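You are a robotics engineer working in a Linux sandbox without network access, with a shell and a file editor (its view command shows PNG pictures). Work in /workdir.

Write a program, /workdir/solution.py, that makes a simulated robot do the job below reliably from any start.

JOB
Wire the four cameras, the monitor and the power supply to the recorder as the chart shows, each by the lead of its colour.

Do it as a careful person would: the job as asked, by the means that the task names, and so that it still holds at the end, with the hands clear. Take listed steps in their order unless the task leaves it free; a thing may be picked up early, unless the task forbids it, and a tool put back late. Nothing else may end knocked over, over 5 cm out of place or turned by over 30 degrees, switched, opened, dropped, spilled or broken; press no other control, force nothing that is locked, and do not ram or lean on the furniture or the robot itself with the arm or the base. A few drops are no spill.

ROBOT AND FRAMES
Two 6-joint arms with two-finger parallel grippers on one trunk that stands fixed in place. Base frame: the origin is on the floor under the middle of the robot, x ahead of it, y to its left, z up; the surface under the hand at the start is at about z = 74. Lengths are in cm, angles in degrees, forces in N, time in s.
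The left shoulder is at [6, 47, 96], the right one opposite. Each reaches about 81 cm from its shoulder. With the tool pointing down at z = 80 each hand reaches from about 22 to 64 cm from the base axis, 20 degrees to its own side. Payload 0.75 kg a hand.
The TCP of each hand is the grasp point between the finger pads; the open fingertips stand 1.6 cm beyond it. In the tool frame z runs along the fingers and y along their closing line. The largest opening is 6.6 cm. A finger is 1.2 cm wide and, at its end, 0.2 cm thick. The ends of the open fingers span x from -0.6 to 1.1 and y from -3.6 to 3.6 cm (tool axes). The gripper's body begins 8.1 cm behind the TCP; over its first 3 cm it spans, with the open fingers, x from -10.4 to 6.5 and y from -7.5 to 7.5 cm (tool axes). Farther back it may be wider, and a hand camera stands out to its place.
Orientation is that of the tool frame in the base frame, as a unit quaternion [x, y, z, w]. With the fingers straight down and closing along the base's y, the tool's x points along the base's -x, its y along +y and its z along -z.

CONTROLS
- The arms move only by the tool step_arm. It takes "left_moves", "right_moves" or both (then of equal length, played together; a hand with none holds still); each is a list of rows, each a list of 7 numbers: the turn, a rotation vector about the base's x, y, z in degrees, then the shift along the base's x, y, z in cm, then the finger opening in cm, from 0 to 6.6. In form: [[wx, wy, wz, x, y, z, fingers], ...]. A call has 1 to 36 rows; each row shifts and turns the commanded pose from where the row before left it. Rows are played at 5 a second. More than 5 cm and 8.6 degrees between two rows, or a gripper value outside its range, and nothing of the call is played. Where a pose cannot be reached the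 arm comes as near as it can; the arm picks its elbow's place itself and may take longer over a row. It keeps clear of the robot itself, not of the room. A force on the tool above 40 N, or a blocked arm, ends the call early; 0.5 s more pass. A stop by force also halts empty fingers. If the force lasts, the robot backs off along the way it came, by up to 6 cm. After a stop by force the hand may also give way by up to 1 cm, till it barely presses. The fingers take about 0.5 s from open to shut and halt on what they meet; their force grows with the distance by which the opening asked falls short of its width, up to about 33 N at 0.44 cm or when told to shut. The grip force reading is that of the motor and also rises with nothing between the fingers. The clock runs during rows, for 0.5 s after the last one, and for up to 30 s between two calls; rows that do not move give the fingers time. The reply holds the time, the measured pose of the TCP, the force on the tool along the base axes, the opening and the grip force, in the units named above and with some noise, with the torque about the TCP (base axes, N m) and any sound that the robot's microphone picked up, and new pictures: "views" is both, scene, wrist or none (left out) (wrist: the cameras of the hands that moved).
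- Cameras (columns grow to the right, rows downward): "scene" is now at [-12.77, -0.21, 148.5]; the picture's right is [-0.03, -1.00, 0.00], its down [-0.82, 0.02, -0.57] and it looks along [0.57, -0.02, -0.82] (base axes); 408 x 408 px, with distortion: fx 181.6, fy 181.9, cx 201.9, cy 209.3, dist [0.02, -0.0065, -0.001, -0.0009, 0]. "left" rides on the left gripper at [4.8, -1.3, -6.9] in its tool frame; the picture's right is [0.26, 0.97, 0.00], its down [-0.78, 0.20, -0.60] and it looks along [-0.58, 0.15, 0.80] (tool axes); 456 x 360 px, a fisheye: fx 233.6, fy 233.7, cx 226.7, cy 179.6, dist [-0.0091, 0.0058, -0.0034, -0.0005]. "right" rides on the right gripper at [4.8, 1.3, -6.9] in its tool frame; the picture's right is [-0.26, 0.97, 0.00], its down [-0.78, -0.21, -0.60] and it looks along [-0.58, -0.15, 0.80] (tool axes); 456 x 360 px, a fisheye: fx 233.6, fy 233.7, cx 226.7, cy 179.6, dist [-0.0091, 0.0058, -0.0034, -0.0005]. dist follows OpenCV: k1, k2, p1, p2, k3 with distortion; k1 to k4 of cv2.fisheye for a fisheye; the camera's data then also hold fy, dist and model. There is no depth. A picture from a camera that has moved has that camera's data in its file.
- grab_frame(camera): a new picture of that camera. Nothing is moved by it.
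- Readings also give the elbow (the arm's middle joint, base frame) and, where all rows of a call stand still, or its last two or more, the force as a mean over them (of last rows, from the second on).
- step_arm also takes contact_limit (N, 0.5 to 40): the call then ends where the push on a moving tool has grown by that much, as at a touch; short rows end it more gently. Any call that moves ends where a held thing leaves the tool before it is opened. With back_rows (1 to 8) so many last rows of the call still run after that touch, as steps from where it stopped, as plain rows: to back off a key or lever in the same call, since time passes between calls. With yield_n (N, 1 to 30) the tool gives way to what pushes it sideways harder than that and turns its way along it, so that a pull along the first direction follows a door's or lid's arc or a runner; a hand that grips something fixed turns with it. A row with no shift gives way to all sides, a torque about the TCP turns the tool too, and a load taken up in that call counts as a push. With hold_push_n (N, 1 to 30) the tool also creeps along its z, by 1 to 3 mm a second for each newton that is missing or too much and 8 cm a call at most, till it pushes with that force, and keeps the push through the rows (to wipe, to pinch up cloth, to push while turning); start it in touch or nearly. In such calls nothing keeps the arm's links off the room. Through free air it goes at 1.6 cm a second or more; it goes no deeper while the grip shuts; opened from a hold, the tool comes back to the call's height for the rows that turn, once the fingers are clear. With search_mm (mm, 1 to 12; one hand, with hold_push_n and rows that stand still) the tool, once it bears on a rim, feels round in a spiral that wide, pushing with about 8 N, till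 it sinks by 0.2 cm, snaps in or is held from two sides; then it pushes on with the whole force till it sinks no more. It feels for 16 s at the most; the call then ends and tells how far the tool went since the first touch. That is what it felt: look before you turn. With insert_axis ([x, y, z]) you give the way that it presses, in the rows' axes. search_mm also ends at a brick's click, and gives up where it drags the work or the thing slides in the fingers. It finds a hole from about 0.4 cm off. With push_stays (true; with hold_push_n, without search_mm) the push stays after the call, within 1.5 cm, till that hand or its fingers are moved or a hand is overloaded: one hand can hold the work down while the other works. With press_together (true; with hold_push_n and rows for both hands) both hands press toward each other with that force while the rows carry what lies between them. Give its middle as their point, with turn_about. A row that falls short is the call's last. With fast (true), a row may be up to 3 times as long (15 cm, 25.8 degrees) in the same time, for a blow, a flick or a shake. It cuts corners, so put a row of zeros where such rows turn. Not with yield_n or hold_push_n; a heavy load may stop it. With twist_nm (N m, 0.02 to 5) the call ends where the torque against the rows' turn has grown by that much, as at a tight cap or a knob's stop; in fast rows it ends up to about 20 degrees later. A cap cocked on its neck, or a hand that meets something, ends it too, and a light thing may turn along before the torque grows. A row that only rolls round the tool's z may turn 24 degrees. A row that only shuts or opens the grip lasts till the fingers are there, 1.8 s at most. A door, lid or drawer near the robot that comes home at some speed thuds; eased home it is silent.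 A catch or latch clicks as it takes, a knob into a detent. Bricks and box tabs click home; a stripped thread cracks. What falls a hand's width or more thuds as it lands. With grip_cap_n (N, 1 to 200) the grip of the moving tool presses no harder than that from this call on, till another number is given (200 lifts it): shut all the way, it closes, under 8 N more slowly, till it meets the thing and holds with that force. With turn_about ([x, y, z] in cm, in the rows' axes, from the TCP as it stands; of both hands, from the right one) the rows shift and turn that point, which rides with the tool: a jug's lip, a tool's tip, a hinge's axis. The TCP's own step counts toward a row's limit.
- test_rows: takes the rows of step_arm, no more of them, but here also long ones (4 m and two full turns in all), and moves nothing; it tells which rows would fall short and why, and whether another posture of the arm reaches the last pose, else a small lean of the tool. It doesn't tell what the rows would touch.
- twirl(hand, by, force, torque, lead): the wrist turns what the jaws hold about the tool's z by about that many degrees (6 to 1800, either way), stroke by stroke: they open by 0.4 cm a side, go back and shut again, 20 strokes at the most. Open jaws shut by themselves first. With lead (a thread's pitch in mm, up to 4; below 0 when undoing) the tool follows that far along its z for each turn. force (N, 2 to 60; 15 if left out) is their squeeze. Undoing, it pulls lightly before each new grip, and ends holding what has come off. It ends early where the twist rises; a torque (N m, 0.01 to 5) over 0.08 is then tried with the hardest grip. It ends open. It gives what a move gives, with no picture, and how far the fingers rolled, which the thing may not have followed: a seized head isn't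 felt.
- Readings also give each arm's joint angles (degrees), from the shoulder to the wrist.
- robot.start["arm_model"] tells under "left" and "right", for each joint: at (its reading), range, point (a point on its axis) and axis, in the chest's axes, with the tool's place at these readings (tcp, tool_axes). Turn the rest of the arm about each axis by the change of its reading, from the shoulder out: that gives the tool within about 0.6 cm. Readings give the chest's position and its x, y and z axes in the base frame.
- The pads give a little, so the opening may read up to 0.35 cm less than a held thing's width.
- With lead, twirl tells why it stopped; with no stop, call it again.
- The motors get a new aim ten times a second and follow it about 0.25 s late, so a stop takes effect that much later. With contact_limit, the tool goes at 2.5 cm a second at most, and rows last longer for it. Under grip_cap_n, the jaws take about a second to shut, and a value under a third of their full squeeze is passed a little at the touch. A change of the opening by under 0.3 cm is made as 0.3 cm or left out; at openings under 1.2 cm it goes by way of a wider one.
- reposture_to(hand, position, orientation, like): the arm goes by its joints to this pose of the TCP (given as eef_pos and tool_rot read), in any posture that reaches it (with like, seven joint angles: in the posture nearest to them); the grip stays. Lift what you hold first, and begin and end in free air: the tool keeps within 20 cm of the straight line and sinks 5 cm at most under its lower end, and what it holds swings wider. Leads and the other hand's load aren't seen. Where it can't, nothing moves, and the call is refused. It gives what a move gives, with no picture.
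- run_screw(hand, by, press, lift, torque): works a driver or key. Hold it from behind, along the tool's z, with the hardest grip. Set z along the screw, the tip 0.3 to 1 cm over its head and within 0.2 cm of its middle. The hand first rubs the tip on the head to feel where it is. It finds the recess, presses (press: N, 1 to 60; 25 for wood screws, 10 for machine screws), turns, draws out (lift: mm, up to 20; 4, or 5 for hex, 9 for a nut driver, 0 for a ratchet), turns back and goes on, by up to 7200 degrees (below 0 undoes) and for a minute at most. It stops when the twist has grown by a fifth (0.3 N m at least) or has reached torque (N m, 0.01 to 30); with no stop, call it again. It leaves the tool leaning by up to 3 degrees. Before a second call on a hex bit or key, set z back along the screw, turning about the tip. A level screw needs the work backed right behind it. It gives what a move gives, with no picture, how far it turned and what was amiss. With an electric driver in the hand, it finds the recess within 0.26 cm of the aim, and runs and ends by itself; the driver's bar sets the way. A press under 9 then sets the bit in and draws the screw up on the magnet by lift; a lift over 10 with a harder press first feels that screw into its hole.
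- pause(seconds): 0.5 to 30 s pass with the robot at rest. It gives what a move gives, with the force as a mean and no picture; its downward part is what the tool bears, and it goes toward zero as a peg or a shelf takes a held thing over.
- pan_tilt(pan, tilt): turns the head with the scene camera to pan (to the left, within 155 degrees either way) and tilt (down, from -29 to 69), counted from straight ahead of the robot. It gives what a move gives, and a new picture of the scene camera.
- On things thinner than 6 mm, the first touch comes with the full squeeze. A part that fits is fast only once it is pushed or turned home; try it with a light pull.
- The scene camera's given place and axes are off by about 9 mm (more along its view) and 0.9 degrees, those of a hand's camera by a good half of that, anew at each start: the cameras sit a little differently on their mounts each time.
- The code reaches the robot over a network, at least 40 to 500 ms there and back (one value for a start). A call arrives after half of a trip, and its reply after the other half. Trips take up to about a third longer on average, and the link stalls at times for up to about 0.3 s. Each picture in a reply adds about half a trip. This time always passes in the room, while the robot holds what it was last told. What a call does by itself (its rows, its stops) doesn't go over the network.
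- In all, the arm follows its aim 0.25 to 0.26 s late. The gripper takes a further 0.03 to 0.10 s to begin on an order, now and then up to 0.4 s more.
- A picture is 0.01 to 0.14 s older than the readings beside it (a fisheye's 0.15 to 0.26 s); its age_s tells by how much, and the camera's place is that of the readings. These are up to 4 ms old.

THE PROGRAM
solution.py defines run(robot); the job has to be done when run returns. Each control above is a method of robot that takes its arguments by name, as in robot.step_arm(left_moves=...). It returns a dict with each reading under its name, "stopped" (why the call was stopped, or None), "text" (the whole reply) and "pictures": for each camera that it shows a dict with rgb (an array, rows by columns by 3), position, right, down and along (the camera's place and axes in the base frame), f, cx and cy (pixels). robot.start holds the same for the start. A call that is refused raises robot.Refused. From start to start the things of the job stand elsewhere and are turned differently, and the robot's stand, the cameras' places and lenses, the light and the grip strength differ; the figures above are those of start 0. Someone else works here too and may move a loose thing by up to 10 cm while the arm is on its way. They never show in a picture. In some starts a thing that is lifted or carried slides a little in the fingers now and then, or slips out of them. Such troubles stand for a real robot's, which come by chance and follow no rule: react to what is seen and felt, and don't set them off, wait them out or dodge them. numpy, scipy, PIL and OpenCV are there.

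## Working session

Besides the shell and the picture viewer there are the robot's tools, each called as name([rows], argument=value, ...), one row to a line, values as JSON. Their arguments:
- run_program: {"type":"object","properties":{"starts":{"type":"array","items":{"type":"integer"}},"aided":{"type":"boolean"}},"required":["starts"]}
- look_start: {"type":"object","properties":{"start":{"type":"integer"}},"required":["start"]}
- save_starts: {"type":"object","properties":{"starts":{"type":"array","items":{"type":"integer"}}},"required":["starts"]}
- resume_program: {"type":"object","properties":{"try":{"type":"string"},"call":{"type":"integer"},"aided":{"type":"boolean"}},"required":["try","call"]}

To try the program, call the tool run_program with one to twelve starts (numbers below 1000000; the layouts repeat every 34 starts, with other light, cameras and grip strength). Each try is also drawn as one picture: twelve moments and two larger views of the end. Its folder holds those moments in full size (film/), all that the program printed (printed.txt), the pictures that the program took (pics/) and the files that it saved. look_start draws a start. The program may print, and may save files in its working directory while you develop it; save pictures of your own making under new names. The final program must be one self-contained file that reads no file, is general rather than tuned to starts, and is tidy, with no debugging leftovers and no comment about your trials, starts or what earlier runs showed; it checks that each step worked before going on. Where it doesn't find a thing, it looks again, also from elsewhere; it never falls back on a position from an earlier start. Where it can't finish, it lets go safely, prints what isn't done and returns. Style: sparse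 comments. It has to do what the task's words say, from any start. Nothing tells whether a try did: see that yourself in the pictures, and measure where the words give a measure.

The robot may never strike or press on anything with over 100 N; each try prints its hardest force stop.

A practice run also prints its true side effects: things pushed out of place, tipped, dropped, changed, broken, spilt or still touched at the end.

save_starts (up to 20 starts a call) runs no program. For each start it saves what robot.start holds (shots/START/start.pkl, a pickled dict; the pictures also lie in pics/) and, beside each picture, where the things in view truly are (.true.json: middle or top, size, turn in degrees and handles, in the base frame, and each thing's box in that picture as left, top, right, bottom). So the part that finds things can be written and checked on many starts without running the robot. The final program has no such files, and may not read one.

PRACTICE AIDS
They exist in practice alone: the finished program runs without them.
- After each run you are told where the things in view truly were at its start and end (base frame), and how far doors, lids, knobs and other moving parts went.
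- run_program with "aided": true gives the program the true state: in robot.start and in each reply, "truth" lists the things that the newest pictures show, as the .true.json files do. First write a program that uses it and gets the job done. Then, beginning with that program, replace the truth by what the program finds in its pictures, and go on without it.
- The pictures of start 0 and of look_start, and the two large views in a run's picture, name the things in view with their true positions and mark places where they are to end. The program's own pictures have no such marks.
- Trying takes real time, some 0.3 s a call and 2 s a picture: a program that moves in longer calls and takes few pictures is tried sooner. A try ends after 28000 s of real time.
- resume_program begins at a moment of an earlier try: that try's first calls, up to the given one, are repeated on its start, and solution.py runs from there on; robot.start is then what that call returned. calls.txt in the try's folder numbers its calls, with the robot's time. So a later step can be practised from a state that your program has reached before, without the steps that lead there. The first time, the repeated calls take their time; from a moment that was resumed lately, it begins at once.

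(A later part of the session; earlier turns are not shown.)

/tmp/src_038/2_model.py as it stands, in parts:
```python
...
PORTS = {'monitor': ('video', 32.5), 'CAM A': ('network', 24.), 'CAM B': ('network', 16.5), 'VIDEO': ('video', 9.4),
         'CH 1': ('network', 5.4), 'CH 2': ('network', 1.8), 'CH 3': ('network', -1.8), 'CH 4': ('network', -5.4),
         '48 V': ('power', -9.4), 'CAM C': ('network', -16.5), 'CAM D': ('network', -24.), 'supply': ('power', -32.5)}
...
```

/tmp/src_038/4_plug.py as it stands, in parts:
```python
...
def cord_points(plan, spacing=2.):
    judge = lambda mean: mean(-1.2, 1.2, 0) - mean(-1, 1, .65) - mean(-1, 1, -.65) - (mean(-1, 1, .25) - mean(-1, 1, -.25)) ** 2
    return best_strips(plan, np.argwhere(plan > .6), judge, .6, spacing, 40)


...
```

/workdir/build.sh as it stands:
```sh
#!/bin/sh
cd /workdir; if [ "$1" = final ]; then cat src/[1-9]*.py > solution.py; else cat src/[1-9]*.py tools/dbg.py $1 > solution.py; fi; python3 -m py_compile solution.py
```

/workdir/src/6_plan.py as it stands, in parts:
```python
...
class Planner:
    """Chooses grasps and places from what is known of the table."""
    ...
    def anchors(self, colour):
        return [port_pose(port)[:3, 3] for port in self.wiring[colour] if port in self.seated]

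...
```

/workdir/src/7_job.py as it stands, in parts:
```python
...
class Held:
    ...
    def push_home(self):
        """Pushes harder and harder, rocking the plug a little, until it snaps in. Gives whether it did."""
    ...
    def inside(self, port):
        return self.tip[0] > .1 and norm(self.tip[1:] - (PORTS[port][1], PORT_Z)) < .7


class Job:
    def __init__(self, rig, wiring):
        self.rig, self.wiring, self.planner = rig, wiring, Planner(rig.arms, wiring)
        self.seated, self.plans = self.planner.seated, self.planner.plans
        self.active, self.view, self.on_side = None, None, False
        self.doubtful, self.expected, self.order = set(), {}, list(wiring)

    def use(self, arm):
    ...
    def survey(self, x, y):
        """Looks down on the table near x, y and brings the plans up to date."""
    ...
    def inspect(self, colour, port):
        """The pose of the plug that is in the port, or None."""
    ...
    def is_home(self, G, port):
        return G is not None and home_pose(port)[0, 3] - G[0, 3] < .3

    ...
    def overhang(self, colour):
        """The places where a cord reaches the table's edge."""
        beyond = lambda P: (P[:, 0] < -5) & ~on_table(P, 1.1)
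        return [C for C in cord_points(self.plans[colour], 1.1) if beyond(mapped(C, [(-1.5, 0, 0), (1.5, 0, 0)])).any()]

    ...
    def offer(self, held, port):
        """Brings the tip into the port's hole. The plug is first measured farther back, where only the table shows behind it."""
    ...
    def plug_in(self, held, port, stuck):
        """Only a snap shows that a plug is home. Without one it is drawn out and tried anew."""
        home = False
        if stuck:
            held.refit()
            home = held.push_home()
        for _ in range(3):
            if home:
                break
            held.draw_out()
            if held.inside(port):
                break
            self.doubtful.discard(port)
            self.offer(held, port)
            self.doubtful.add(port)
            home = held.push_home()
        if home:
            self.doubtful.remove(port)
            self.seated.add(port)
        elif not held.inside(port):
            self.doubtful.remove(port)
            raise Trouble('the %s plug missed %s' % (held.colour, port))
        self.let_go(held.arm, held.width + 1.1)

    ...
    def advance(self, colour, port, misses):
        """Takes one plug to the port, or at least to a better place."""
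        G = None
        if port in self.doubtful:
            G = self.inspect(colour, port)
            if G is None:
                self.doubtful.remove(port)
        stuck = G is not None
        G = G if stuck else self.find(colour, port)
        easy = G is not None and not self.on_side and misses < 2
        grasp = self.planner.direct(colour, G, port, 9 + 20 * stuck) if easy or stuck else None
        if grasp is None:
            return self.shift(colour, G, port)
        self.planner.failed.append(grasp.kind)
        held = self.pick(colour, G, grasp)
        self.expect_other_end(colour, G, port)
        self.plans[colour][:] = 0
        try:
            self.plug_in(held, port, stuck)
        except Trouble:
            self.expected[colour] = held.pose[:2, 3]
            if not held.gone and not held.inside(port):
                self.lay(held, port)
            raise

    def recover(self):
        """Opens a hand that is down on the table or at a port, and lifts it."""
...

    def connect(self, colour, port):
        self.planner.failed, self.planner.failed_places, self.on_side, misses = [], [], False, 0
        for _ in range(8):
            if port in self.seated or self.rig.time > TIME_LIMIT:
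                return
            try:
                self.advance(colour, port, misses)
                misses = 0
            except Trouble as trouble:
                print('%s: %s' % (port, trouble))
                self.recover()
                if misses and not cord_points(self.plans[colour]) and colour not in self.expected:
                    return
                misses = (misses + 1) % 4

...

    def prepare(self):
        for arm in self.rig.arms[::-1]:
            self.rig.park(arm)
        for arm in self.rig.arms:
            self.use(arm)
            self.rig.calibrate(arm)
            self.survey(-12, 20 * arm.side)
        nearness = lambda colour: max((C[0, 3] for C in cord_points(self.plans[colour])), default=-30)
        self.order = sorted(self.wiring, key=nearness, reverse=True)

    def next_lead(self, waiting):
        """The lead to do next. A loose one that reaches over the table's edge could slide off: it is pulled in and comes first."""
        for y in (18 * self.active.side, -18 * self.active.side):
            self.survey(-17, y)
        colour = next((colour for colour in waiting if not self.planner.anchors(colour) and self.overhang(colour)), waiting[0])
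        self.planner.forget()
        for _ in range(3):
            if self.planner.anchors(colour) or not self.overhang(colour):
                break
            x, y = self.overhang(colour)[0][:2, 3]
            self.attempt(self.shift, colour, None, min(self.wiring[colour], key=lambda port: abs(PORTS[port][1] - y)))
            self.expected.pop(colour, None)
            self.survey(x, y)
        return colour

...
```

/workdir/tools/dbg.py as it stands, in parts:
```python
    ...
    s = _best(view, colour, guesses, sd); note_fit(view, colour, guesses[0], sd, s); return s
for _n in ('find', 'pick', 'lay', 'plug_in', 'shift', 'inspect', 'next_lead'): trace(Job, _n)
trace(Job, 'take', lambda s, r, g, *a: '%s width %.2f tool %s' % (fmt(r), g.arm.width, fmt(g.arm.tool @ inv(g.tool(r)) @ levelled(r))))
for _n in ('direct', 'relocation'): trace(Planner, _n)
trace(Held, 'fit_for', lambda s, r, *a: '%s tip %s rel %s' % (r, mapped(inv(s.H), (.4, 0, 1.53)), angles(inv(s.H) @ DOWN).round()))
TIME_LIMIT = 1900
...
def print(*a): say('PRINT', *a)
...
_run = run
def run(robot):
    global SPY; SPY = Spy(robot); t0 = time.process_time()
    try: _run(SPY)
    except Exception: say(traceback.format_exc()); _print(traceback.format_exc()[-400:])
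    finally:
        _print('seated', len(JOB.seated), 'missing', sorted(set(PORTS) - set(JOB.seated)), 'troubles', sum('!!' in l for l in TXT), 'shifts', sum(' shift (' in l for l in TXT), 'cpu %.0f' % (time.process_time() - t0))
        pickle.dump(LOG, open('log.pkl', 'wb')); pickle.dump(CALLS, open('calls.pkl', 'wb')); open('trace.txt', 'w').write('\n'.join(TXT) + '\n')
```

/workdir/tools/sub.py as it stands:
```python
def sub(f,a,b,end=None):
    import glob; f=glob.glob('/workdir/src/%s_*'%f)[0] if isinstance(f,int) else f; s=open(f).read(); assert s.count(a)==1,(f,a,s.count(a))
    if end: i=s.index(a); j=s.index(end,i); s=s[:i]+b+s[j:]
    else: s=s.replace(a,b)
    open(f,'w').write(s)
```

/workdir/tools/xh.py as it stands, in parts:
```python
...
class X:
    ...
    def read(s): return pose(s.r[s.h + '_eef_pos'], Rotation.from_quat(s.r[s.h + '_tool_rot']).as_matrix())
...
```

```bash
cd /workdir && python3 - <<'EOF'
exec(open('tools/sub.py').read())
sub(7, '''    def next_lead(self, waiting):''', '''    def secure(self, waiting):
        """A loose lead that reaches over the table's edge could slide off: it is pulled in and put first."""
        for y in (18 * self.active.side, -18 * self.active.side):
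            self.survey(-17, y)
        at_risk = lambda colour: not self.planner.anchors(colour) and bool(self.overhang(colour))
        waiting.sort(key=at_risk, reverse=True)
        colour = waiting[0]
        self.forget_misses()
        for _ in range(3):
            if at_risk(colour):
                x, y = self.overhang(colour)[0][:2, 3]
                self.attempt(self.shift, colour, None, min(self.wiring[colour], key=lambda port: abs(PORTS[port][1] - y)))
                self.expected.pop(colour, None)
                self.survey(x, y)

    def work(self):
        colours = {port: colour for colour, ports in self.wiring.items() for port in ports}
        for _ in range(3):
            waiting = [colour for colour in self.order if not self.seated.issuperset(self.wiring[colour])]
            while waiting and self.rig.time < TIME_LIMIT:
                self.attempt(self.secure, waiting)
                for port in self.wiring[waiting.pop(0)]:
                    self.connect(colours[port], port)
            for port in sorted(self.seated, key=lambda port: -self.active.side * PORTS[port][1]):
                self.attempt(self.check, colours[port], port)
            if len(self.seated) == len(PORTS):
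                break


''', 'def run(robot):')
sub(7, '''    def connect(self, colour, port):''', '''    def attempt(self, step, *arguments):
        """Gives whether the step worked. If not, the hand lets go and comes clear."""
        try:
            step(*arguments)
        except Trouble as trouble:
            print(trouble)
            self.recover()
            return False
        return True

    def forget_misses(self):
        self.planner.failed, self.planner.failed_places, self.on_side = [], [], False

    def connect(self, colour, port):
        self.forget_misses()
        misses = 0
        for _ in range(8):
            if port in self.seated or self.rig.time > TIME_LIMIT:
                return
            if self.attempt(self.advance, colour, port, misses):
                misses = 0
            elif misses and not cord_points(self.plans[colour]) and colour not in self.expected:
                return
            else:
                misses = (misses + 1) % 4

    def check(self, colour, port):
        if not self.is_home(self.inspect(colour, port), port):
            self.seated.remove(port)

''', '    def prepare(self):')
sub(7, '''        G = None
        if port in self.doubtful:
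            G = self.inspect(colour, port)
            if G is None:
                self.doubtful.remove(port)
''', '''        G = self.inspect(colour, port) if port in self.entered else None
        if self.is_home(G, port) and self.entered[port]:
            return self.seated.add(port)
''')
sub(7, '''            self.doubtful.discard(port)
            self.offer(held, port)
            self.doubtful.add(port)
            home = held.push_home()
        if home:
            self.doubtful.remove(port)
            self.seated.add(port)
        elif not held.inside(port):
            self.doubtful.remove(port)
''', '''            self.entered.pop(port, None)
            self.offer(held, port)
            self.entered[port] = False
            home = held.push_home()
        self.entered[port] = home
        if home:
            self.seated.add(port)
        elif not held.inside(port):
            del self.entered[port]
''')
sub(7, '''        self.doubtful, self.expected, self.order = set(), {}, list(wiring)
''', '''        self.expected, self.order = {}, list(wiring)
        self.entered = {}  # the ports in which a plug was left, and whether it snapped
''')
sub('tools/dbg.py', "'inspect', 'next_lead'", "'inspect', 'secure'")
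sub('tools/dbg.py', "for _n in ('direct', 'relocation')", "for _n in ('direct', 'relocation', 'swing')")
EOF
grep -n doubtful src/* tools/dbg.py; ./build.sh; cat /tmp/t2.py | head -30
```

```text
exec(open('/workdir/tools/lib.py').read())
LAY=pickle.load(open('tools/layouts.pkl','rb')); SV={s[0]:s for s in pickle.load(open('tools/startviews.pkl','rb'))}
class R: pass
def mkjob(st):
    r=R(); r.start=pickle.load(open(f'shots/{st}/start.pkl','rb')); Rig.locate_bench=lambda s: pose(LAY[st][0]); job=Job(Rig(r),WIRING)
    if st not in (18,19,30,33):
        for t in SV[st][1]:
            v=[a for a in t if isinstance(a,(dict,View))][0]; v=mk(v) if isinstance(v,dict) else v
            v.tints=tints(v,table_colour(v)); plans,seen=plan_view(v)
            for c in plans: job.plans[c][:]=np.maximum(job.plans[c],plans[c])
    return job
if __name__=='__main__':
  for st in eval(sys.argv[1]):
    job=mkjob(st); pl=job.planner; out=[]; t0=time.time()
    for c,P in LAY[st][1].items():
        P=sorted(P,key=lambda p:-p[1]*np.sign(PORTS[WIRING[c][0]][1]))
        for k,(p,port) in enumerate(zip(P,WIRING[c])):
            xy=np.array(p[:2])
            if k:
                way=xy-port_pose(WIRING[c][0],4)[:2,3]; xy=xy-way*max(0,1-38/norm(way))
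            G=facing((*xy,.57),p[3]); g=pl.direct(c,G,port)
            if g is None:
                h=pl.cord_hold(c,G,0,True)
                if h is None: out.append('%s NONE %s'%(port,xy)); continue
                g,C=h; S=next(pl.free_spots(c,G,port,4),None)
                out.append('%s (%.1f,%.0f) by (%.1f,%.0f) %s%d/%d/%d o%.1f >%s'%(port,*xy,*C[:2,3],g.arm.name[0],g.pitch,g.lean,g.flip,g.opening,None if S is None else S[:2,3]))
    print(st,LAY[st][0][:2].round(),'%.0fs'%(time.time()-t0),' | '.join(out))
```

run_program(starts=[31,9,15,16,17,18,19,22,23,25,26,28], aided=true)

```text
start 31: the program ran to its end; ended at 2019 s after 867 calls; force stops 8, the hardest at 44 N; side effects: none; picture: runs/040_start31/film.png
truly, at the start (base frame, cm): green network lead middle [26.2, 6.8, 74.3]; green network plug middle [26.8, 29.0, 74.6], turned -2.0 degrees; green network plug middle [25.8, -15.5, 74.6], turned 179.0 degrees; white video lead middle [27.2, 20.2, 74.8]; white video plug middle [32.3, 41.5, 74.6], turned -14.0 degrees; white video plug middle [20.2, 0.2, 72.3], turned 153.0 degrees; red network lead middle [33.6, 10.2, 74.3]; red network plug middle [39.2, 31.6, 74.6], turned -23.0 degrees; red network plug middle [30.2, -11.8, 74.6], turned 170.0 degrees; blue network lead middle [48.6, 5.3, 74.4]; blue network plug middle [45.8, 27.3, 74.7], turned 12.0 degrees; blue network plug middle [48.7, -16.9, 74.6], turned 175.0 degrees; black power lead middle [47.1, 15.1, 74.3]; black power plug middle [45.8, 37.1, 74.6], turned 6.0 degrees; black power plug middle [46.3, -7.0, 74.6], turned 174.0 degrees; yellow network lead middle [36.4, 25.3, 74.5]
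truly, at the end (base frame, cm): green network lead middle [37.2, 25.2, 75.8]; green network plug middle [48.8, 30.0, 77.8], turned -91.0 degrees; green network plug middle [48.6, 18.8, 77.7], turned -88.0 degrees; white video lead middle [34.5, 17.3, 74.8]; white video plug middle [40.7, 35.4, 74.6], turned -67.0 degrees; white video plug middle [36.6, 13.3, 74.6], turned -35.0 degrees; red network lead middle [38.2, 17.9, 76.9]; red network plug middle [48.6, 15.4, 77.8], turned 87.0 degrees; red network plug middle [31.7, 2.5, 74.7], turned 179.0 degrees; blue network lead middle [38.9, -1.0, 75.6]; blue network plug middle [48.7, 11.7, 77.8], turned -91.0 degrees; blue network plug middle [48.7, -10.5, 77.8], turned -90.0 degrees; black power lead middle [38.1, -7.7, 75.7]; black power plug middle [48.5, 4.1, 77.7], turned -89.0 degrees; black power plug middle [48.4, -19.0, 77.7], turned -91.0 degrees; yellow network lead middle [37.1, 2.8, 76.0]
seated 9 missing ['CAM A', 'VIDEO', 'monitor'] troubles 13 shifts 14 cpu 461

start 9: the program ran to its end; ended at 1223 s after 641 calls; force stops 18, the hardest at 52 N; side effects: none; picture: runs/040_start9/film.png
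truly, at the start (base frame, cm): green network lead middle [20.7, -11.5, 74.3]; green network plug middle [21.4, 10.8, 74.6], turned -2.0 degrees; green network plug middle [20.1, -33.7, 74.6], turned 178.0 degrees; white video lead middle [29.5, 4.9, 74.3]; white video plug middle [34.4, 26.4, 74.6], turned -13.0 degrees; white video plug middle [25.8, -16.9, 74.6], turned 174.0 degrees; red network lead middle [26.0, -1.8, 74.3]; red network plug middle [28.6, 20.4, 74.6], turned -6.0 degrees; red network plug middle [23.5, -23.9, 74.6], turned 175.0 degrees; blue network lead middle [42.0, -5.5, 74.3]; blue network plug middle [42.0, 16.8, 74.6], turned 0.0 degrees; blue network plug middle [41.9, -27.7, 74.6], turned 180.0 degrees; black power lead middle [37.9, -14.4, 74.4]; black power plug middle [34.4, 7.4, 74.7], turned 11.0 degrees; black power plug middle [41.0, -36.2, 74.6], turned -173.0 degrees; yellow network lead middle [35.9, -3.6, 74.3]
truly, at the end (base frame, cm): green network lead middle [32.2, 5.3, 75.9]; green network plug middle [43.7, 10.1, 77.8], turned -92.0 degrees; green network plug middle [43.7, -1.1, 77.8], turned -90.0 degrees; white video lead middle [33.4, 14.7, 75.6]; white video plug middle [43.5, 26.0, 77.7], turned -90.0 degrees; white video plug middle [43.5, 2.9, 77.7], turned -91.0 degrees; red network lead middle [33.3, 6.1, 75.9]; red network plug middle [43.7, 17.5, 77.8], turned -90.0 degrees; red network plug middle [43.7, -4.8, 77.8], turned -89.0 degrees; blue network lead middle [33.0, -19.8, 76.0]; blue network plug middle [43.7, -8.4, 77.8], turned -89.0 degrees; blue network plug middle [43.7, -30.5, 77.8], turned -91.0 degrees; black power lead middle [33.1, -28.0, 76.1]; black power plug middle [43.5, -15.9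, 77.7], turned -89.0 degrees; black power plug middle [43.5, -39.0, 77.7], turned -91.0 degrees; yellow network lead middle [32.2, -16.8, 75.8]
seated 12 missing [] troubles 6 shifts 5 cpu 90

start 15: the program ran to its end; ended at 804 s after 448 calls; force stops 11, the hardest at 42 N; side effects: none; picture: runs/040_start15/film.png
truly, at the start (base frame, cm): green network lead middle [25.8, -7.8, 74.3]; green network plug middle [26.4, 14.5, 74.6], turned -1.0 degrees; green network plug middle [25.2, -30.0, 74.6], turned 179.0 degrees; white video lead middle [30.1, 4.5, 74.3]; white video plug middle [30.1, 26.6, 74.6], turned 0.0 degrees; white video plug middle [30.1, -17.6, 74.6], turned 180.0 degrees; red network lead middle [43.9, -14.0, 74.3]; red network plug middle [46.3, 8.2, 74.6], turned -5.0 degrees; red network plug middle [40.7, -36.0, 74.6], turned 172.0 degrees; blue network lead middle [48.2, -3.4, 74.3]; blue network plug middle [48.1, 18.8, 74.6], turned 6.0 degrees; blue network plug middle [47.6, -25.6, 74.6], turned 180.0 degrees; black power lead middle [40.8, -6.9, 74.3]; black power plug middle [41.2, 15.1, 74.6], turned -2.0 degrees; black power plug middle [40.5, -29.0, 74.6], turned 179.0 degrees; yellow network lead middle [43.4, 4.2, 74.3]
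truly, at the end (base frame, cm): green network lead middle [37.2, 10.3, 75.9]; green network plug middle [48.7, 15.0, 77.8], turned -91.0 degrees; green network plug middle [48.7, 3.9, 77.8], turned -90.0 degrees; white video lead middle [38.4, 19.6, 75.7]; white video plug middle [48.5, 31.0, 77.7], turned -90.0 degrees; white video plug middle [48.5, 7.9, 77.7], turned -90.0 degrees; red network lead middle [38.9, 9.5, 75.9]; red network plug middle [48.7, 22.5, 77.8], turned -89.0 degrees; red network plug middle [48.7, 0.2, 77.8], turned -88.0 degrees; blue network lead middle [39.1, -11.6, 76.8]; blue network plug middle [48.7, -3.2, 77.7], turned -91.0 degrees; black power lead middle [38.3, -23.0, 75.8]; black power plug middle [48.6, -10.9, 77.8], turned -89.0 degrees; black power plug middle [48.5, -34.0, 77.8], turned -90.0 degrees; yellow network lead middle [38.7, -8.2, 76.5]; yellow network plug middle [48.7, -6.9, 77.8], turned -91.0 degrees
seated 12 missing [] troubles 3 shifts 3 cpu 81

start 16: the program ran to its end; ended at 819 s after 444 calls; force stops 12, the hardest at 41 N; side effects: none; picture: runs/040_start16/film.png
truly, at the start (base frame, cm): green network lead middle [26.6, -11.0, 74.3]; green network plug middle [24.4, 11.1, 74.6], turned 10.0 degrees; green network plug middle [27.4, -33.3, 74.6], turned -179.0 degrees; white video lead middle [28.6, 5.4, 74.3]; white video plug middle [27.1, 27.4, 74.6], turned 8.0 degrees; white video plug middle [29.1, -16.6, 74.6], turned -177.0 degrees; red network lead middle [32.4, -6.9, 74.3]; red network plug middle [32.7, 15.3, 74.6], turned -1.0 degrees; red network plug middle [31.9, -29.2, 74.6], turned 179.0 degrees; blue network lead middle [37.3, -6.3, 74.3];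 blue network plug middle [37.1, 16.0, 74.6], turned 1.0 degrees; blue network plug middle [37.6, -28.5, 74.6], turned -179.0 degrees; black power lead middle [47.2, -17.1, 74.3]; black power plug middle [45.7, 4.9, 74.6], turned 4.0 degrees; black power plug middle [48.8, -39.1, 74.6], turned -176.0 degrees; yellow network lead middle [43.1, 1.1, 74.3]
truly, at the end (base frame, cm): green network lead middle [37.2, 5.3, 75.9]; green network plug middle [48.7, 10.0, 77.8], turned -91.0 degrees; white video lead middle [38.3, 14.6, 75.9]; white video plug middle [48.5, 26.0, 77.7], turned -90.0 degrees; white video plug middle [48.5, 2.9, 77.8], turned -90.0 degrees; red network lead middle [38.3, 6.0, 75.8]; red network plug middle [48.7, 17.5, 77.8], turned -89.0 degrees; blue network lead middle [38.1, -19.8, 75.8]; blue network plug middle [48.7, -30.5, 77.8], turned -90.0 degrees; black power lead middle [38.1, -27.8, 76.2]; black power plug middle [48.5, -39.0, 77.8], turned -91.0 degrees; yellow network lead middle [37.1, -16.8, 76.0]; speed dome box middle [38.3, 57.3, 72.0], turned -93.0 degrees
seated 12 missing [] troubles 3 shifts 1 cpu 70

start 17: the program ran to its end; ended at 694 s after 379 calls; force stops 3, the hardest at 46 N; side effects: none; picture: runs/040_start17/film.png
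truly, at the start (base frame, cm): green network lead middle [25.1, 12.8, 74.3]; green network plug middle [25.9, 35.0, 74.6], turned -2.0 degrees; green network plug middle [24.4, -9.5, 74.6], turned 178.0 degrees; white video lead middle [30.1, 9.5, 74.3]; white video plug middle [30.1, 31.5, 74.6], turned 0.0 degrees; white video plug middle [30.1, -12.6, 74.6], turned 180.0 degrees; red network lead middle [33.3, -6.1, 74.3]; red network plug middle [32.8, 16.1, 74.6], turned 1.0 degrees; red network plug middle [33.9, -28.3, 74.6], turned -176.0 degrees; blue network lead middle [41.1, 1.5, 74.4]; blue network plug middle [47.9, 22.6, 74.6], turned -19.0 degrees; blue network plug middle [38.2, -20.3, 74.6], turned -179.0 degrees; black power lead middle [40.4, -5.6, 74.3]; black power plug middle [40.5, 16.5, 74.6], turned -3.0 degrees; black power plug middle [39.1, -27.6, 74.6], turned 169.0 degrees; yellow network lead middle [44.3, -7.8, 74.4]
truly, at the end (base frame, cm): green network lead middle [37.2, 15.4, 76.0]; green network plug middle [48.7, 20.0, 77.8], turned -91.0 degrees; green network plug middle [48.8, 8.9, 77.8], turned -90.0 degrees; white video lead middle [38.3, 24.6, 75.9]; white video plug middle [48.5, 35.9, 77.7], turned -89.0 degrees; white video plug middle [48.5, 12.9, 77.7], turned -91.0 degrees; red network lead middle [38.3, 16.3, 75.8]; red network plug middle [48.8, 27.5, 77.8], turned -90.0 degrees; red network plug middle [48.7, 5.3, 77.8], turned -92.0 degrees; blue network lead middle [40.3, -6.7, 76.4]; blue network plug middle [48.7, 1.7, 77.8], turned -91.0 degrees; blue network plug middle [48.7, -20.5, 77.8], turned -91.0 degrees; black power lead middle [40.4, -14.1, 76.6]; black power plug middle [48.5, -5.8, 77.8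], turned -94.0 degrees; black power plug middle [48.4, -28.9, 77.7], turned -92.0 degrees; yellow network lead middle [42.3, -2.1, 77.4]
seated 12 missing [] troubles 1 shifts 2 cpu 93

start 18: the program ran to its end; ended at 1296 s after 613 calls; force stops 18, the hardest at 63 N; side effects: none; picture: runs/040_start18/film.png
truly, at the start (base frame, cm): green network lead middle [21.4, 1.5, 74.3]; green network plug middle [22.5, 23.7, 74.6], turned -3.0 degrees; green network plug middle [20.3, -20.7, 74.6], turned 177.0 degrees; white video lead middle [25.3, 12.6, 74.3]; white video plug middle [25.2, 34.7, 74.6], turned 0.0 degrees; white video plug middle [25.3, -9.4, 74.6], turned -180.0 degrees; red network lead middle [30.3, 11.7, 74.3]; red network plug middle [31.2, 33.9, 74.6], turned -2.0 degrees; red network plug middle [29.3, -10.6, 74.6], turned 178.0 degrees; blue network lead middle [36.1, -8.2, 74.3]; blue network plug middle [33.0, 13.8, 74.6], turned 8.0 degrees; blue network plug middle [39.3, -30.2, 74.6], turned -172.0 degrees; black power lead middle [42.2, -5.6, 74.3]; black power plug middle [40.9, 16.4, 74.6], turned 4.0 degrees; black power plug middle [43.7, -27.6, 74.6], turned -176.0 degrees; yellow network lead middle [39.1, 9.5, 74.3]
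truly, at the end (base frame, cm): green network lead middle [32.6, 14.3, 75.9]; green network plug middle [43.7, 20.1, 77.8], turned -92.0 degrees; green network plug middle [43.7, 8.8, 77.8], turned -89.0 degrees; white video lead middle [33.3, 24.0, 75.9]; white video plug middle [43.5, 35.9, 77.7], turned -88.0 degrees; white video plug middle [43.5, 12.9, 77.7], turned -90.0 degrees; red network lead middle [33.0, 16.7, 75.9]; red network plug middle [43.7, 27.5, 77.8], turned -90.0 degrees; red network plug middle [43.7, 5.3, 77.8], turned -92.0 degrees; blue network lead middle [33.5, -9.2, 76.0]; blue network plug middle [43.7, 1.8, 77.8], turned -92.0 degrees; blue network plug middle [43.7, -20.5, 77.8], turned -91.0 degrees; black power lead middle [36.0, -13.1, 77.5]; black power plug middle [43.4, -5.8, 77.8], turned -92.0 degrees; yellow network lead middle [34.3, -1.9, 76.9]; yellow network plug middle [43.6, -1.8, 77.8], turned -93.0 degrees
seated 12 missing [] troubles 5 shifts 8 cpu 115

start 19: the program ran to its end; ended at 910 s after 478 calls; force stops 8, the hardest at 46 N; side effects: none; picture: runs/040_start19/film.png
truly, at the start (base frame, cm): green network lead middle [20.8, 3.7, 74.3]; green network plug middle [19.9, 25.9, 74.6], turned 2.0 degrees; green network plug middle [21.8, -18.6, 74.6], turned -178.0 degrees; white video lead middle [25.3, 13.3, 74.5]; white video plug middle [27.1, 35.2, 74.6], turned -5.0 degrees; white video plug middle [24.0, -8.7, 74.6], turned 179.0 degrees; red network lead middle [26.3, -0.3, 74.4]; red network plug middle [26.9, 21.8, 74.7], turned -8.0 degrees; red network plug middle [25.1, -22.4, 74.6], turned 173.0 degrees; blue network lead middle [31.7, 8.3, 74.3]; blue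 network plug middle [31.8, 30.6, 74.6], turned 0.0 degrees; blue network plug middle [31.6, -13.9, 74.6], turned 180.0 degrees; black power lead middle [36.4, -6.9, 74.3]; black power plug middle [35.1, 15.1, 74.6], turned 4.0 degrees; black power plug middle [37.8, -29.0, 74.6], turned -176.0 degrees; yellow network lead middle [40.7, -3.0, 74.3]
truly, at the end (base frame, cm): green network lead middle [32.2, 15.1, 76.1]; green network plug middle [43.7, 20.0, 77.8], turned -92.0 degrees; green network plug middle [43.7, 8.9, 77.8], turned -91.0 degrees; white video lead middle [33.4, 24.5, 75.6]; white video plug middle [43.5, 36.0, 77.7], turned -90.0 degrees; white video plug middle [43.5, 12.9, 77.7], turned -90.0 degrees; red network lead middle [33.2, 16.3, 75.8]; red network plug middle [43.7, 27.5, 77.8], turned -90.0 degrees; red network plug middle [43.7, 5.3, 77.8], turned -92.0 degrees; blue network lead middle [33.2, -9.7, 75.8]; blue network plug middle [43.7, 1.7, 77.8], turned -90.0 degrees; blue network plug middle [43.7, -20.5, 77.8], turned -90.0 degrees; black power lead middle [33.6, -17.1, 76.3]; black power plug middle [43.5, -5.9, 77.7], turned -92.0 degrees; black power plug middle [43.4, -29.0, 77.7], turned -91.0 degrees; yellow network lead middle [32.1, -7.3, 76.0]
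seated 12 missing [] troubles 4 shifts 3 cpu 88

start 22: the program ran to its end; ended at 731 s after 395 calls; force stops 10, the hardest at 40 N; side effects: none; picture: runs/040_start22/film.png
truly, at the start (base frame, cm): green network lead middle [27.1, -5.5, 74.3]; green network plug middle [27.5, 16.7, 74.6], turned -1.0 degrees; green network plug middle [26.7, -27.8, 74.6], turned 179.0 degrees; white video lead middle [31.4, 5.9, 74.3]; white video plug middle [32.8, 27.9, 74.6], turned -4.0 degrees; white video plug middle [29.8, -16.1, 74.6], turned 176.0 degrees; red network lead middle [43.1, 2.5, 74.4]; red network plug middle [41.8, 24.7, 74.6], turned -1.0 degrees; red network plug middle [46.7, -19.4, 74.7], turned -167.0 degrees; blue network lead middle [44.4, -15.8, 74.3]; blue network plug middle [46.6, 6.3, 74.6], turned -6.0 degrees; blue network plug middle [42.2, -38.0, 74.6], turned 174.0 degrees; black power lead middle [36.8, -15.5, 74.3]; black power plug middle [39.2, 6.4, 74.6], turned -6.0 degrees; black power plug middle [34.5, -37.5, 74.6], turned 174.0 degrees; yellow network lead middle [40.6, -5.1, 74.3]
truly, at the end (base frame, cm): green network lead middle [37.2, 5.2, 75.9]; green network plug middle [48.7, 10.0, 77.8], turned -92.0 degrees; white video lead middle [38.3, 14.7, 75.6]; white video plug middle [48.5, 25.9, 77.7], turned -89.0 degrees; white video plug middle [48.5, 2.9, 77.7], turned -91.0 degrees; red network lead middle [45.5, 0.2, 77.4]; red network plug middle [48.7, 17.4, 77.8], turned -88.0 degrees; blue network lead middle [38.2, -19.3, 76.1]; blue network plug middle [48.7, -30.5, 77.8], turned -90.0 degrees; black power lead middle [38.0, -27.7, 76.4]; black power plug middle [48.4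, -39.0, 77.8], turned -90.0 degrees; yellow network lead middle [37.1, -16.9, 75.8]; speed dome box middle [38.3, 57.3, 72.0], turned -93.0 degrees
seated 12 missing [] troubles 0 shifts 3 cpu 98

start 23: the program ran to its end; ended at 1011 s after 515 calls; force stops 8, the hardest at 44 N; side effects: none; picture: runs/040_start23/film.png
truly, at the start (base frame, cm): green network lead middle [22.0, -0.3, 74.3]; green network plug middle [20.1, 21.9, 74.6], turned 5.0 degrees; green network plug middle [24.0, -22.4, 74.6], turned -175.0 degrees; white video lead middle [25.1, 9.5, 74.3]; white video plug middle [25.1, 31.5, 74.6], turned 0.0 degrees; white video plug middle [25.1, -12.6, 74.6], turned 180.0 degrees; red network lead middle [27.9, 1.7, 74.3]; red network plug middle [26.8, 24.0, 74.6], turned 3.0 degrees; red network plug middle [28.8, -20.5, 74.6], turned -177.0 degrees; blue network lead middle [38.7, -0.9, 74.3]; blue network plug middle [35.3, 21.1, 74.6], turned 9.0 degrees; blue network plug middle [42.2, -22.8, 74.6], turned -171.0 degrees; black power lead middle [37.4, -9.4, 74.3]; black power plug middle [33.9, 12.4, 74.6], turned 9.0 degrees; black power plug middle [41.0, -31.2, 74.6], turned -171.0 degrees; yellow network lead middle [43.2, 10.5, 74.3]
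truly, at the end (base frame, cm): green network lead middle [32.2, 15.2, 75.9]; green network plug middle [43.7, 20.0, 77.8], turned -91.0 degrees; green network plug middle [43.7, 8.9, 77.8], turned -90.0 degrees; white video lead middle [33.2, 25.0, 75.8]; white video plug middle [43.4, 35.9, 77.7], turned -89.0 degrees; white video plug middle [43.5, 13.0, 77.8], turned -94.0 degrees; red network lead middle [37.2, 16.6, 77.5]; red network plug middle [43.7, 27.5, 77.8], turned -90.0 degrees; red network plug middle [43.7, 5.4, 77.9], turned -92.0 degrees; blue network lead middle [33.2, -9.1, 75.8]; blue network plug middle [43.7, 1.7, 77.8], turned -90.0 degrees; blue network plug middle [43.7, -20.5, 77.8], turned -91.0 degrees; black power lead middle [33.1, -16.7, 75.8]; black power plug middle [43.5, -6.0, 77.7], turned -88.0 degrees; yellow network lead middle [33.0, -11.2, 76.1]; yellow network plug middle [43.7, -2.0, 77.8], turned -89.0 degrees
seated 12 missing [] troubles 4 shifts 3 cpu 77

start 25: the program ran to its end; ended at 875 s after 445 calls; force stops 9, the hardest at 42 N; side effects: none; picture: runs/040_start25/film.png
truly, at the start (base frame, cm): green network lead middle [25.9, -8.2, 74.3]; green network plug middle [25.2, 14.0, 74.6], turned 2.0 degrees; green network plug middle [26.4, -30.4, 74.6], turned -179.0 degrees; white video lead middle [30.0, 5.3, 74.3]; white video plug middle [31.6, 27.3, 74.6], turned -2.0 degrees; white video plug middle [28.6, -16.7, 74.6], turned 180.0 degrees; red network lead middle [32.0, -1.7, 74.3]; red network plug middle [32.8, 20.5, 74.6], turned 1.0 degrees; red network plug middle [29.6, -23.7, 74.6], turned 175.0 degrees; blue network lead middle [35.5, -12.1, 74.3]; blue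 network plug middle [35.3, 10.2, 74.6], turned 1.0 degrees; blue network plug middle [35.7, -34.3, 74.6], turned -180.0 degrees; black power lead middle [42.4, -15.8, 74.3]; black power plug middle [40.0, 6.1, 74.6], turned 6.0 degrees; black power plug middle [44.8, -37.8, 74.6], turned -174.0 degrees; yellow network lead middle [42.6, 1.7, 74.3]
truly, at the end (base frame, cm): green network lead middle [37.2, 5.2, 76.0]; green network plug middle [48.7, 10.0, 77.8], turned -91.0 degrees; white video lead middle [38.2, 14.6, 75.9]; white video plug middle [48.4, 25.9, 77.7], turned -89.0 degrees; white video plug middle [48.5, 2.9, 77.7], turned -92.0 degrees; red network lead middle [38.3, 6.1, 75.8]; red network plug middle [48.7, 17.4, 77.8], turned -90.0 degrees; blue network lead middle [38.2, -19.7, 75.8]; blue network plug middle [48.7, -30.5, 77.8], turned -90.0 degrees; black power lead middle [38.0, -27.9, 76.1]; black power plug middle [48.5, -39.0, 77.7], turned -91.0 degrees; yellow network lead middle [37.1, -17.1, 76.0]; speed dome box middle [38.3, 57.3, 72.0], turned -93.0 degrees
seated 12 missing [] troubles 2 shifts 1 cpu 81

start 26: the program ran to its end; ended at 1030 s after 474 calls; force stops 6, the hardest at 54 N; side effects: none; picture: runs/040_start26/film.png
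truly, at the start (base frame, cm): green network lead middle [21.7, -2.7, 74.3]; green network plug middle [21.2, 19.5, 74.6], turned 5.0 degrees; green network plug middle [23.3, -24.9, 74.6], turned -169.0 degrees; white video lead middle [25.1, 4.5, 74.3]; white video plug middle [25.1, 26.5, 74.6], turned 0.0 degrees; white video plug middle [25.6, -17.6, 74.6], turned -177.0 degrees; red network lead middle [29.0, -1.5, 74.3]; red network plug middle [29.0, 20.7, 74.6], turned 0.0 degrees; red network plug middle [29.0, -23.8, 74.6], turned -180.0 degrees; blue network lead middle [35.0, 5.2, 74.3]; blue network plug middle [35.4, 27.4, 74.6], turned 3.0 degrees; blue network plug middle [35.4, -16.9, 74.6], turned -174.0 degrees; black power lead middle [30.5, -11.1, 74.5]; black power plug middle [25.5, 10.0, 75.0], turned 24.0 degrees; black power plug middle [30.9, -33.1, 74.6], turned 175.0 degrees; yellow network lead middle [39.8, -3.0, 74.3]
truly, at the end (base frame, cm): green network lead middle [32.2, 10.2, 76.0]; green network plug middle [43.7, 15.0, 77.8], turned -91.0 degrees; green network plug middle [43.7, 3.8, 77.8], turned -88.0 degrees; white video lead middle [33.3, 19.6, 75.8]; white video plug middle [43.5, 30.9, 77.7], turned -89.0 degrees; white video plug middle [43.5, 7.9, 77.7], turned -91.0 degrees; red network lead middle [33.3, 11.0, 75.8]; red network plug middle [43.7, 22.5, 77.8], turned -90.0 degrees; red network plug middle [43.7, 0.3, 77.8], turned -90.0 degrees; blue network lead middle [33.1, -14.7, 75.8]; blue network plug middle [43.7, -3.3, 77.8], turned -89.0 degrees; black power lead middle [33.0, -22.8, 76.1]; black power plug middle [43.5, -34.0, 77.7], turned -90.0 degrees; yellow network lead middle [32.0, -12.3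, 75.9]; yellow network plug middle [43.7, -6.8, 77.8], turned -92.0 degrees; speed dome box middle [33.3, 62.3, 72.0], turned -93.0 degrees
seated 12 missing [] troubles 1 shifts 4 cpu 97

start 28: the program ran to its end; ended at 891 s after 457 calls; force stops 7, the hardest at 54 N; side effects: none; picture: runs/040_start28/film.png
truly, at the start (base frame, cm): green network lead middle [26.6, -1.3, 74.3]; green network plug middle [27.3, 20.9, 74.6], turned -2.0 degrees; green network plug middle [26.0, -23.6, 74.6], turned 178.0 degrees; white video lead middle [32.4, 3.5, 74.3]; white video plug middle [34.4, 25.4, 74.6], turned -5.0 degrees; white video plug middle [30.4, -18.5, 74.6], turned 175.0 degrees; red network lead middle [38.2, -16.5, 74.3]; red network plug middle [33.3, 4.9, 75.1], turned 23.0 degrees; red network plug middle [39.5, -38.5, 74.6], turned -176.0 degrees; blue network lead middle [36.2, -4.3, 74.4]; blue network plug middle [36.8, 17.9, 74.6], turned 2.0 degrees; blue network plug middle [33.0, -26.2, 74.6], turned 168.0 degrees; black power lead middle [47.0, -12.8, 74.3]; black power plug middle [45.6, 9.2, 74.6], turned 4.0 degrees; black power plug middle [48.5, -34.8, 74.6], turned -176.0 degrees; yellow network lead middle [41.4, 0.8, 74.3]
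truly, at the end (base frame, cm): green network lead middle [40.6, 0.2, 76.8]; green network plug middle [48.7, 10.0, 77.8], turned -91.0 degrees; white video lead middle [38.2, 14.8, 75.8]; white video plug middle [48.5, 25.9, 77.7], turned -89.0 degrees; white video plug middle [48.5, 3.0, 77.7], turned -94.0 degrees; red network lead middle [38.5, 5.6, 75.7]; red network plug middle [48.7, 17.5, 77.8], turned -90.0 degrees; blue network lead middle [38.0, -20.0, 76.1]; blue network plug middle [48.6, -30.5, 77.8], turned -90.0 degrees; black power lead middle [38.1, -27.8, 75.8]; black power plug middle [48.5, -39.0, 77.7], turned -91.0 degrees; yellow network lead middle [39.2, -13.0, 76.1]; speed dome box middle [38.3, 57.3, 72.0], turned -93.0 degrees
seated 12 missing [] troubles 4 shifts 4 cpu 65
```

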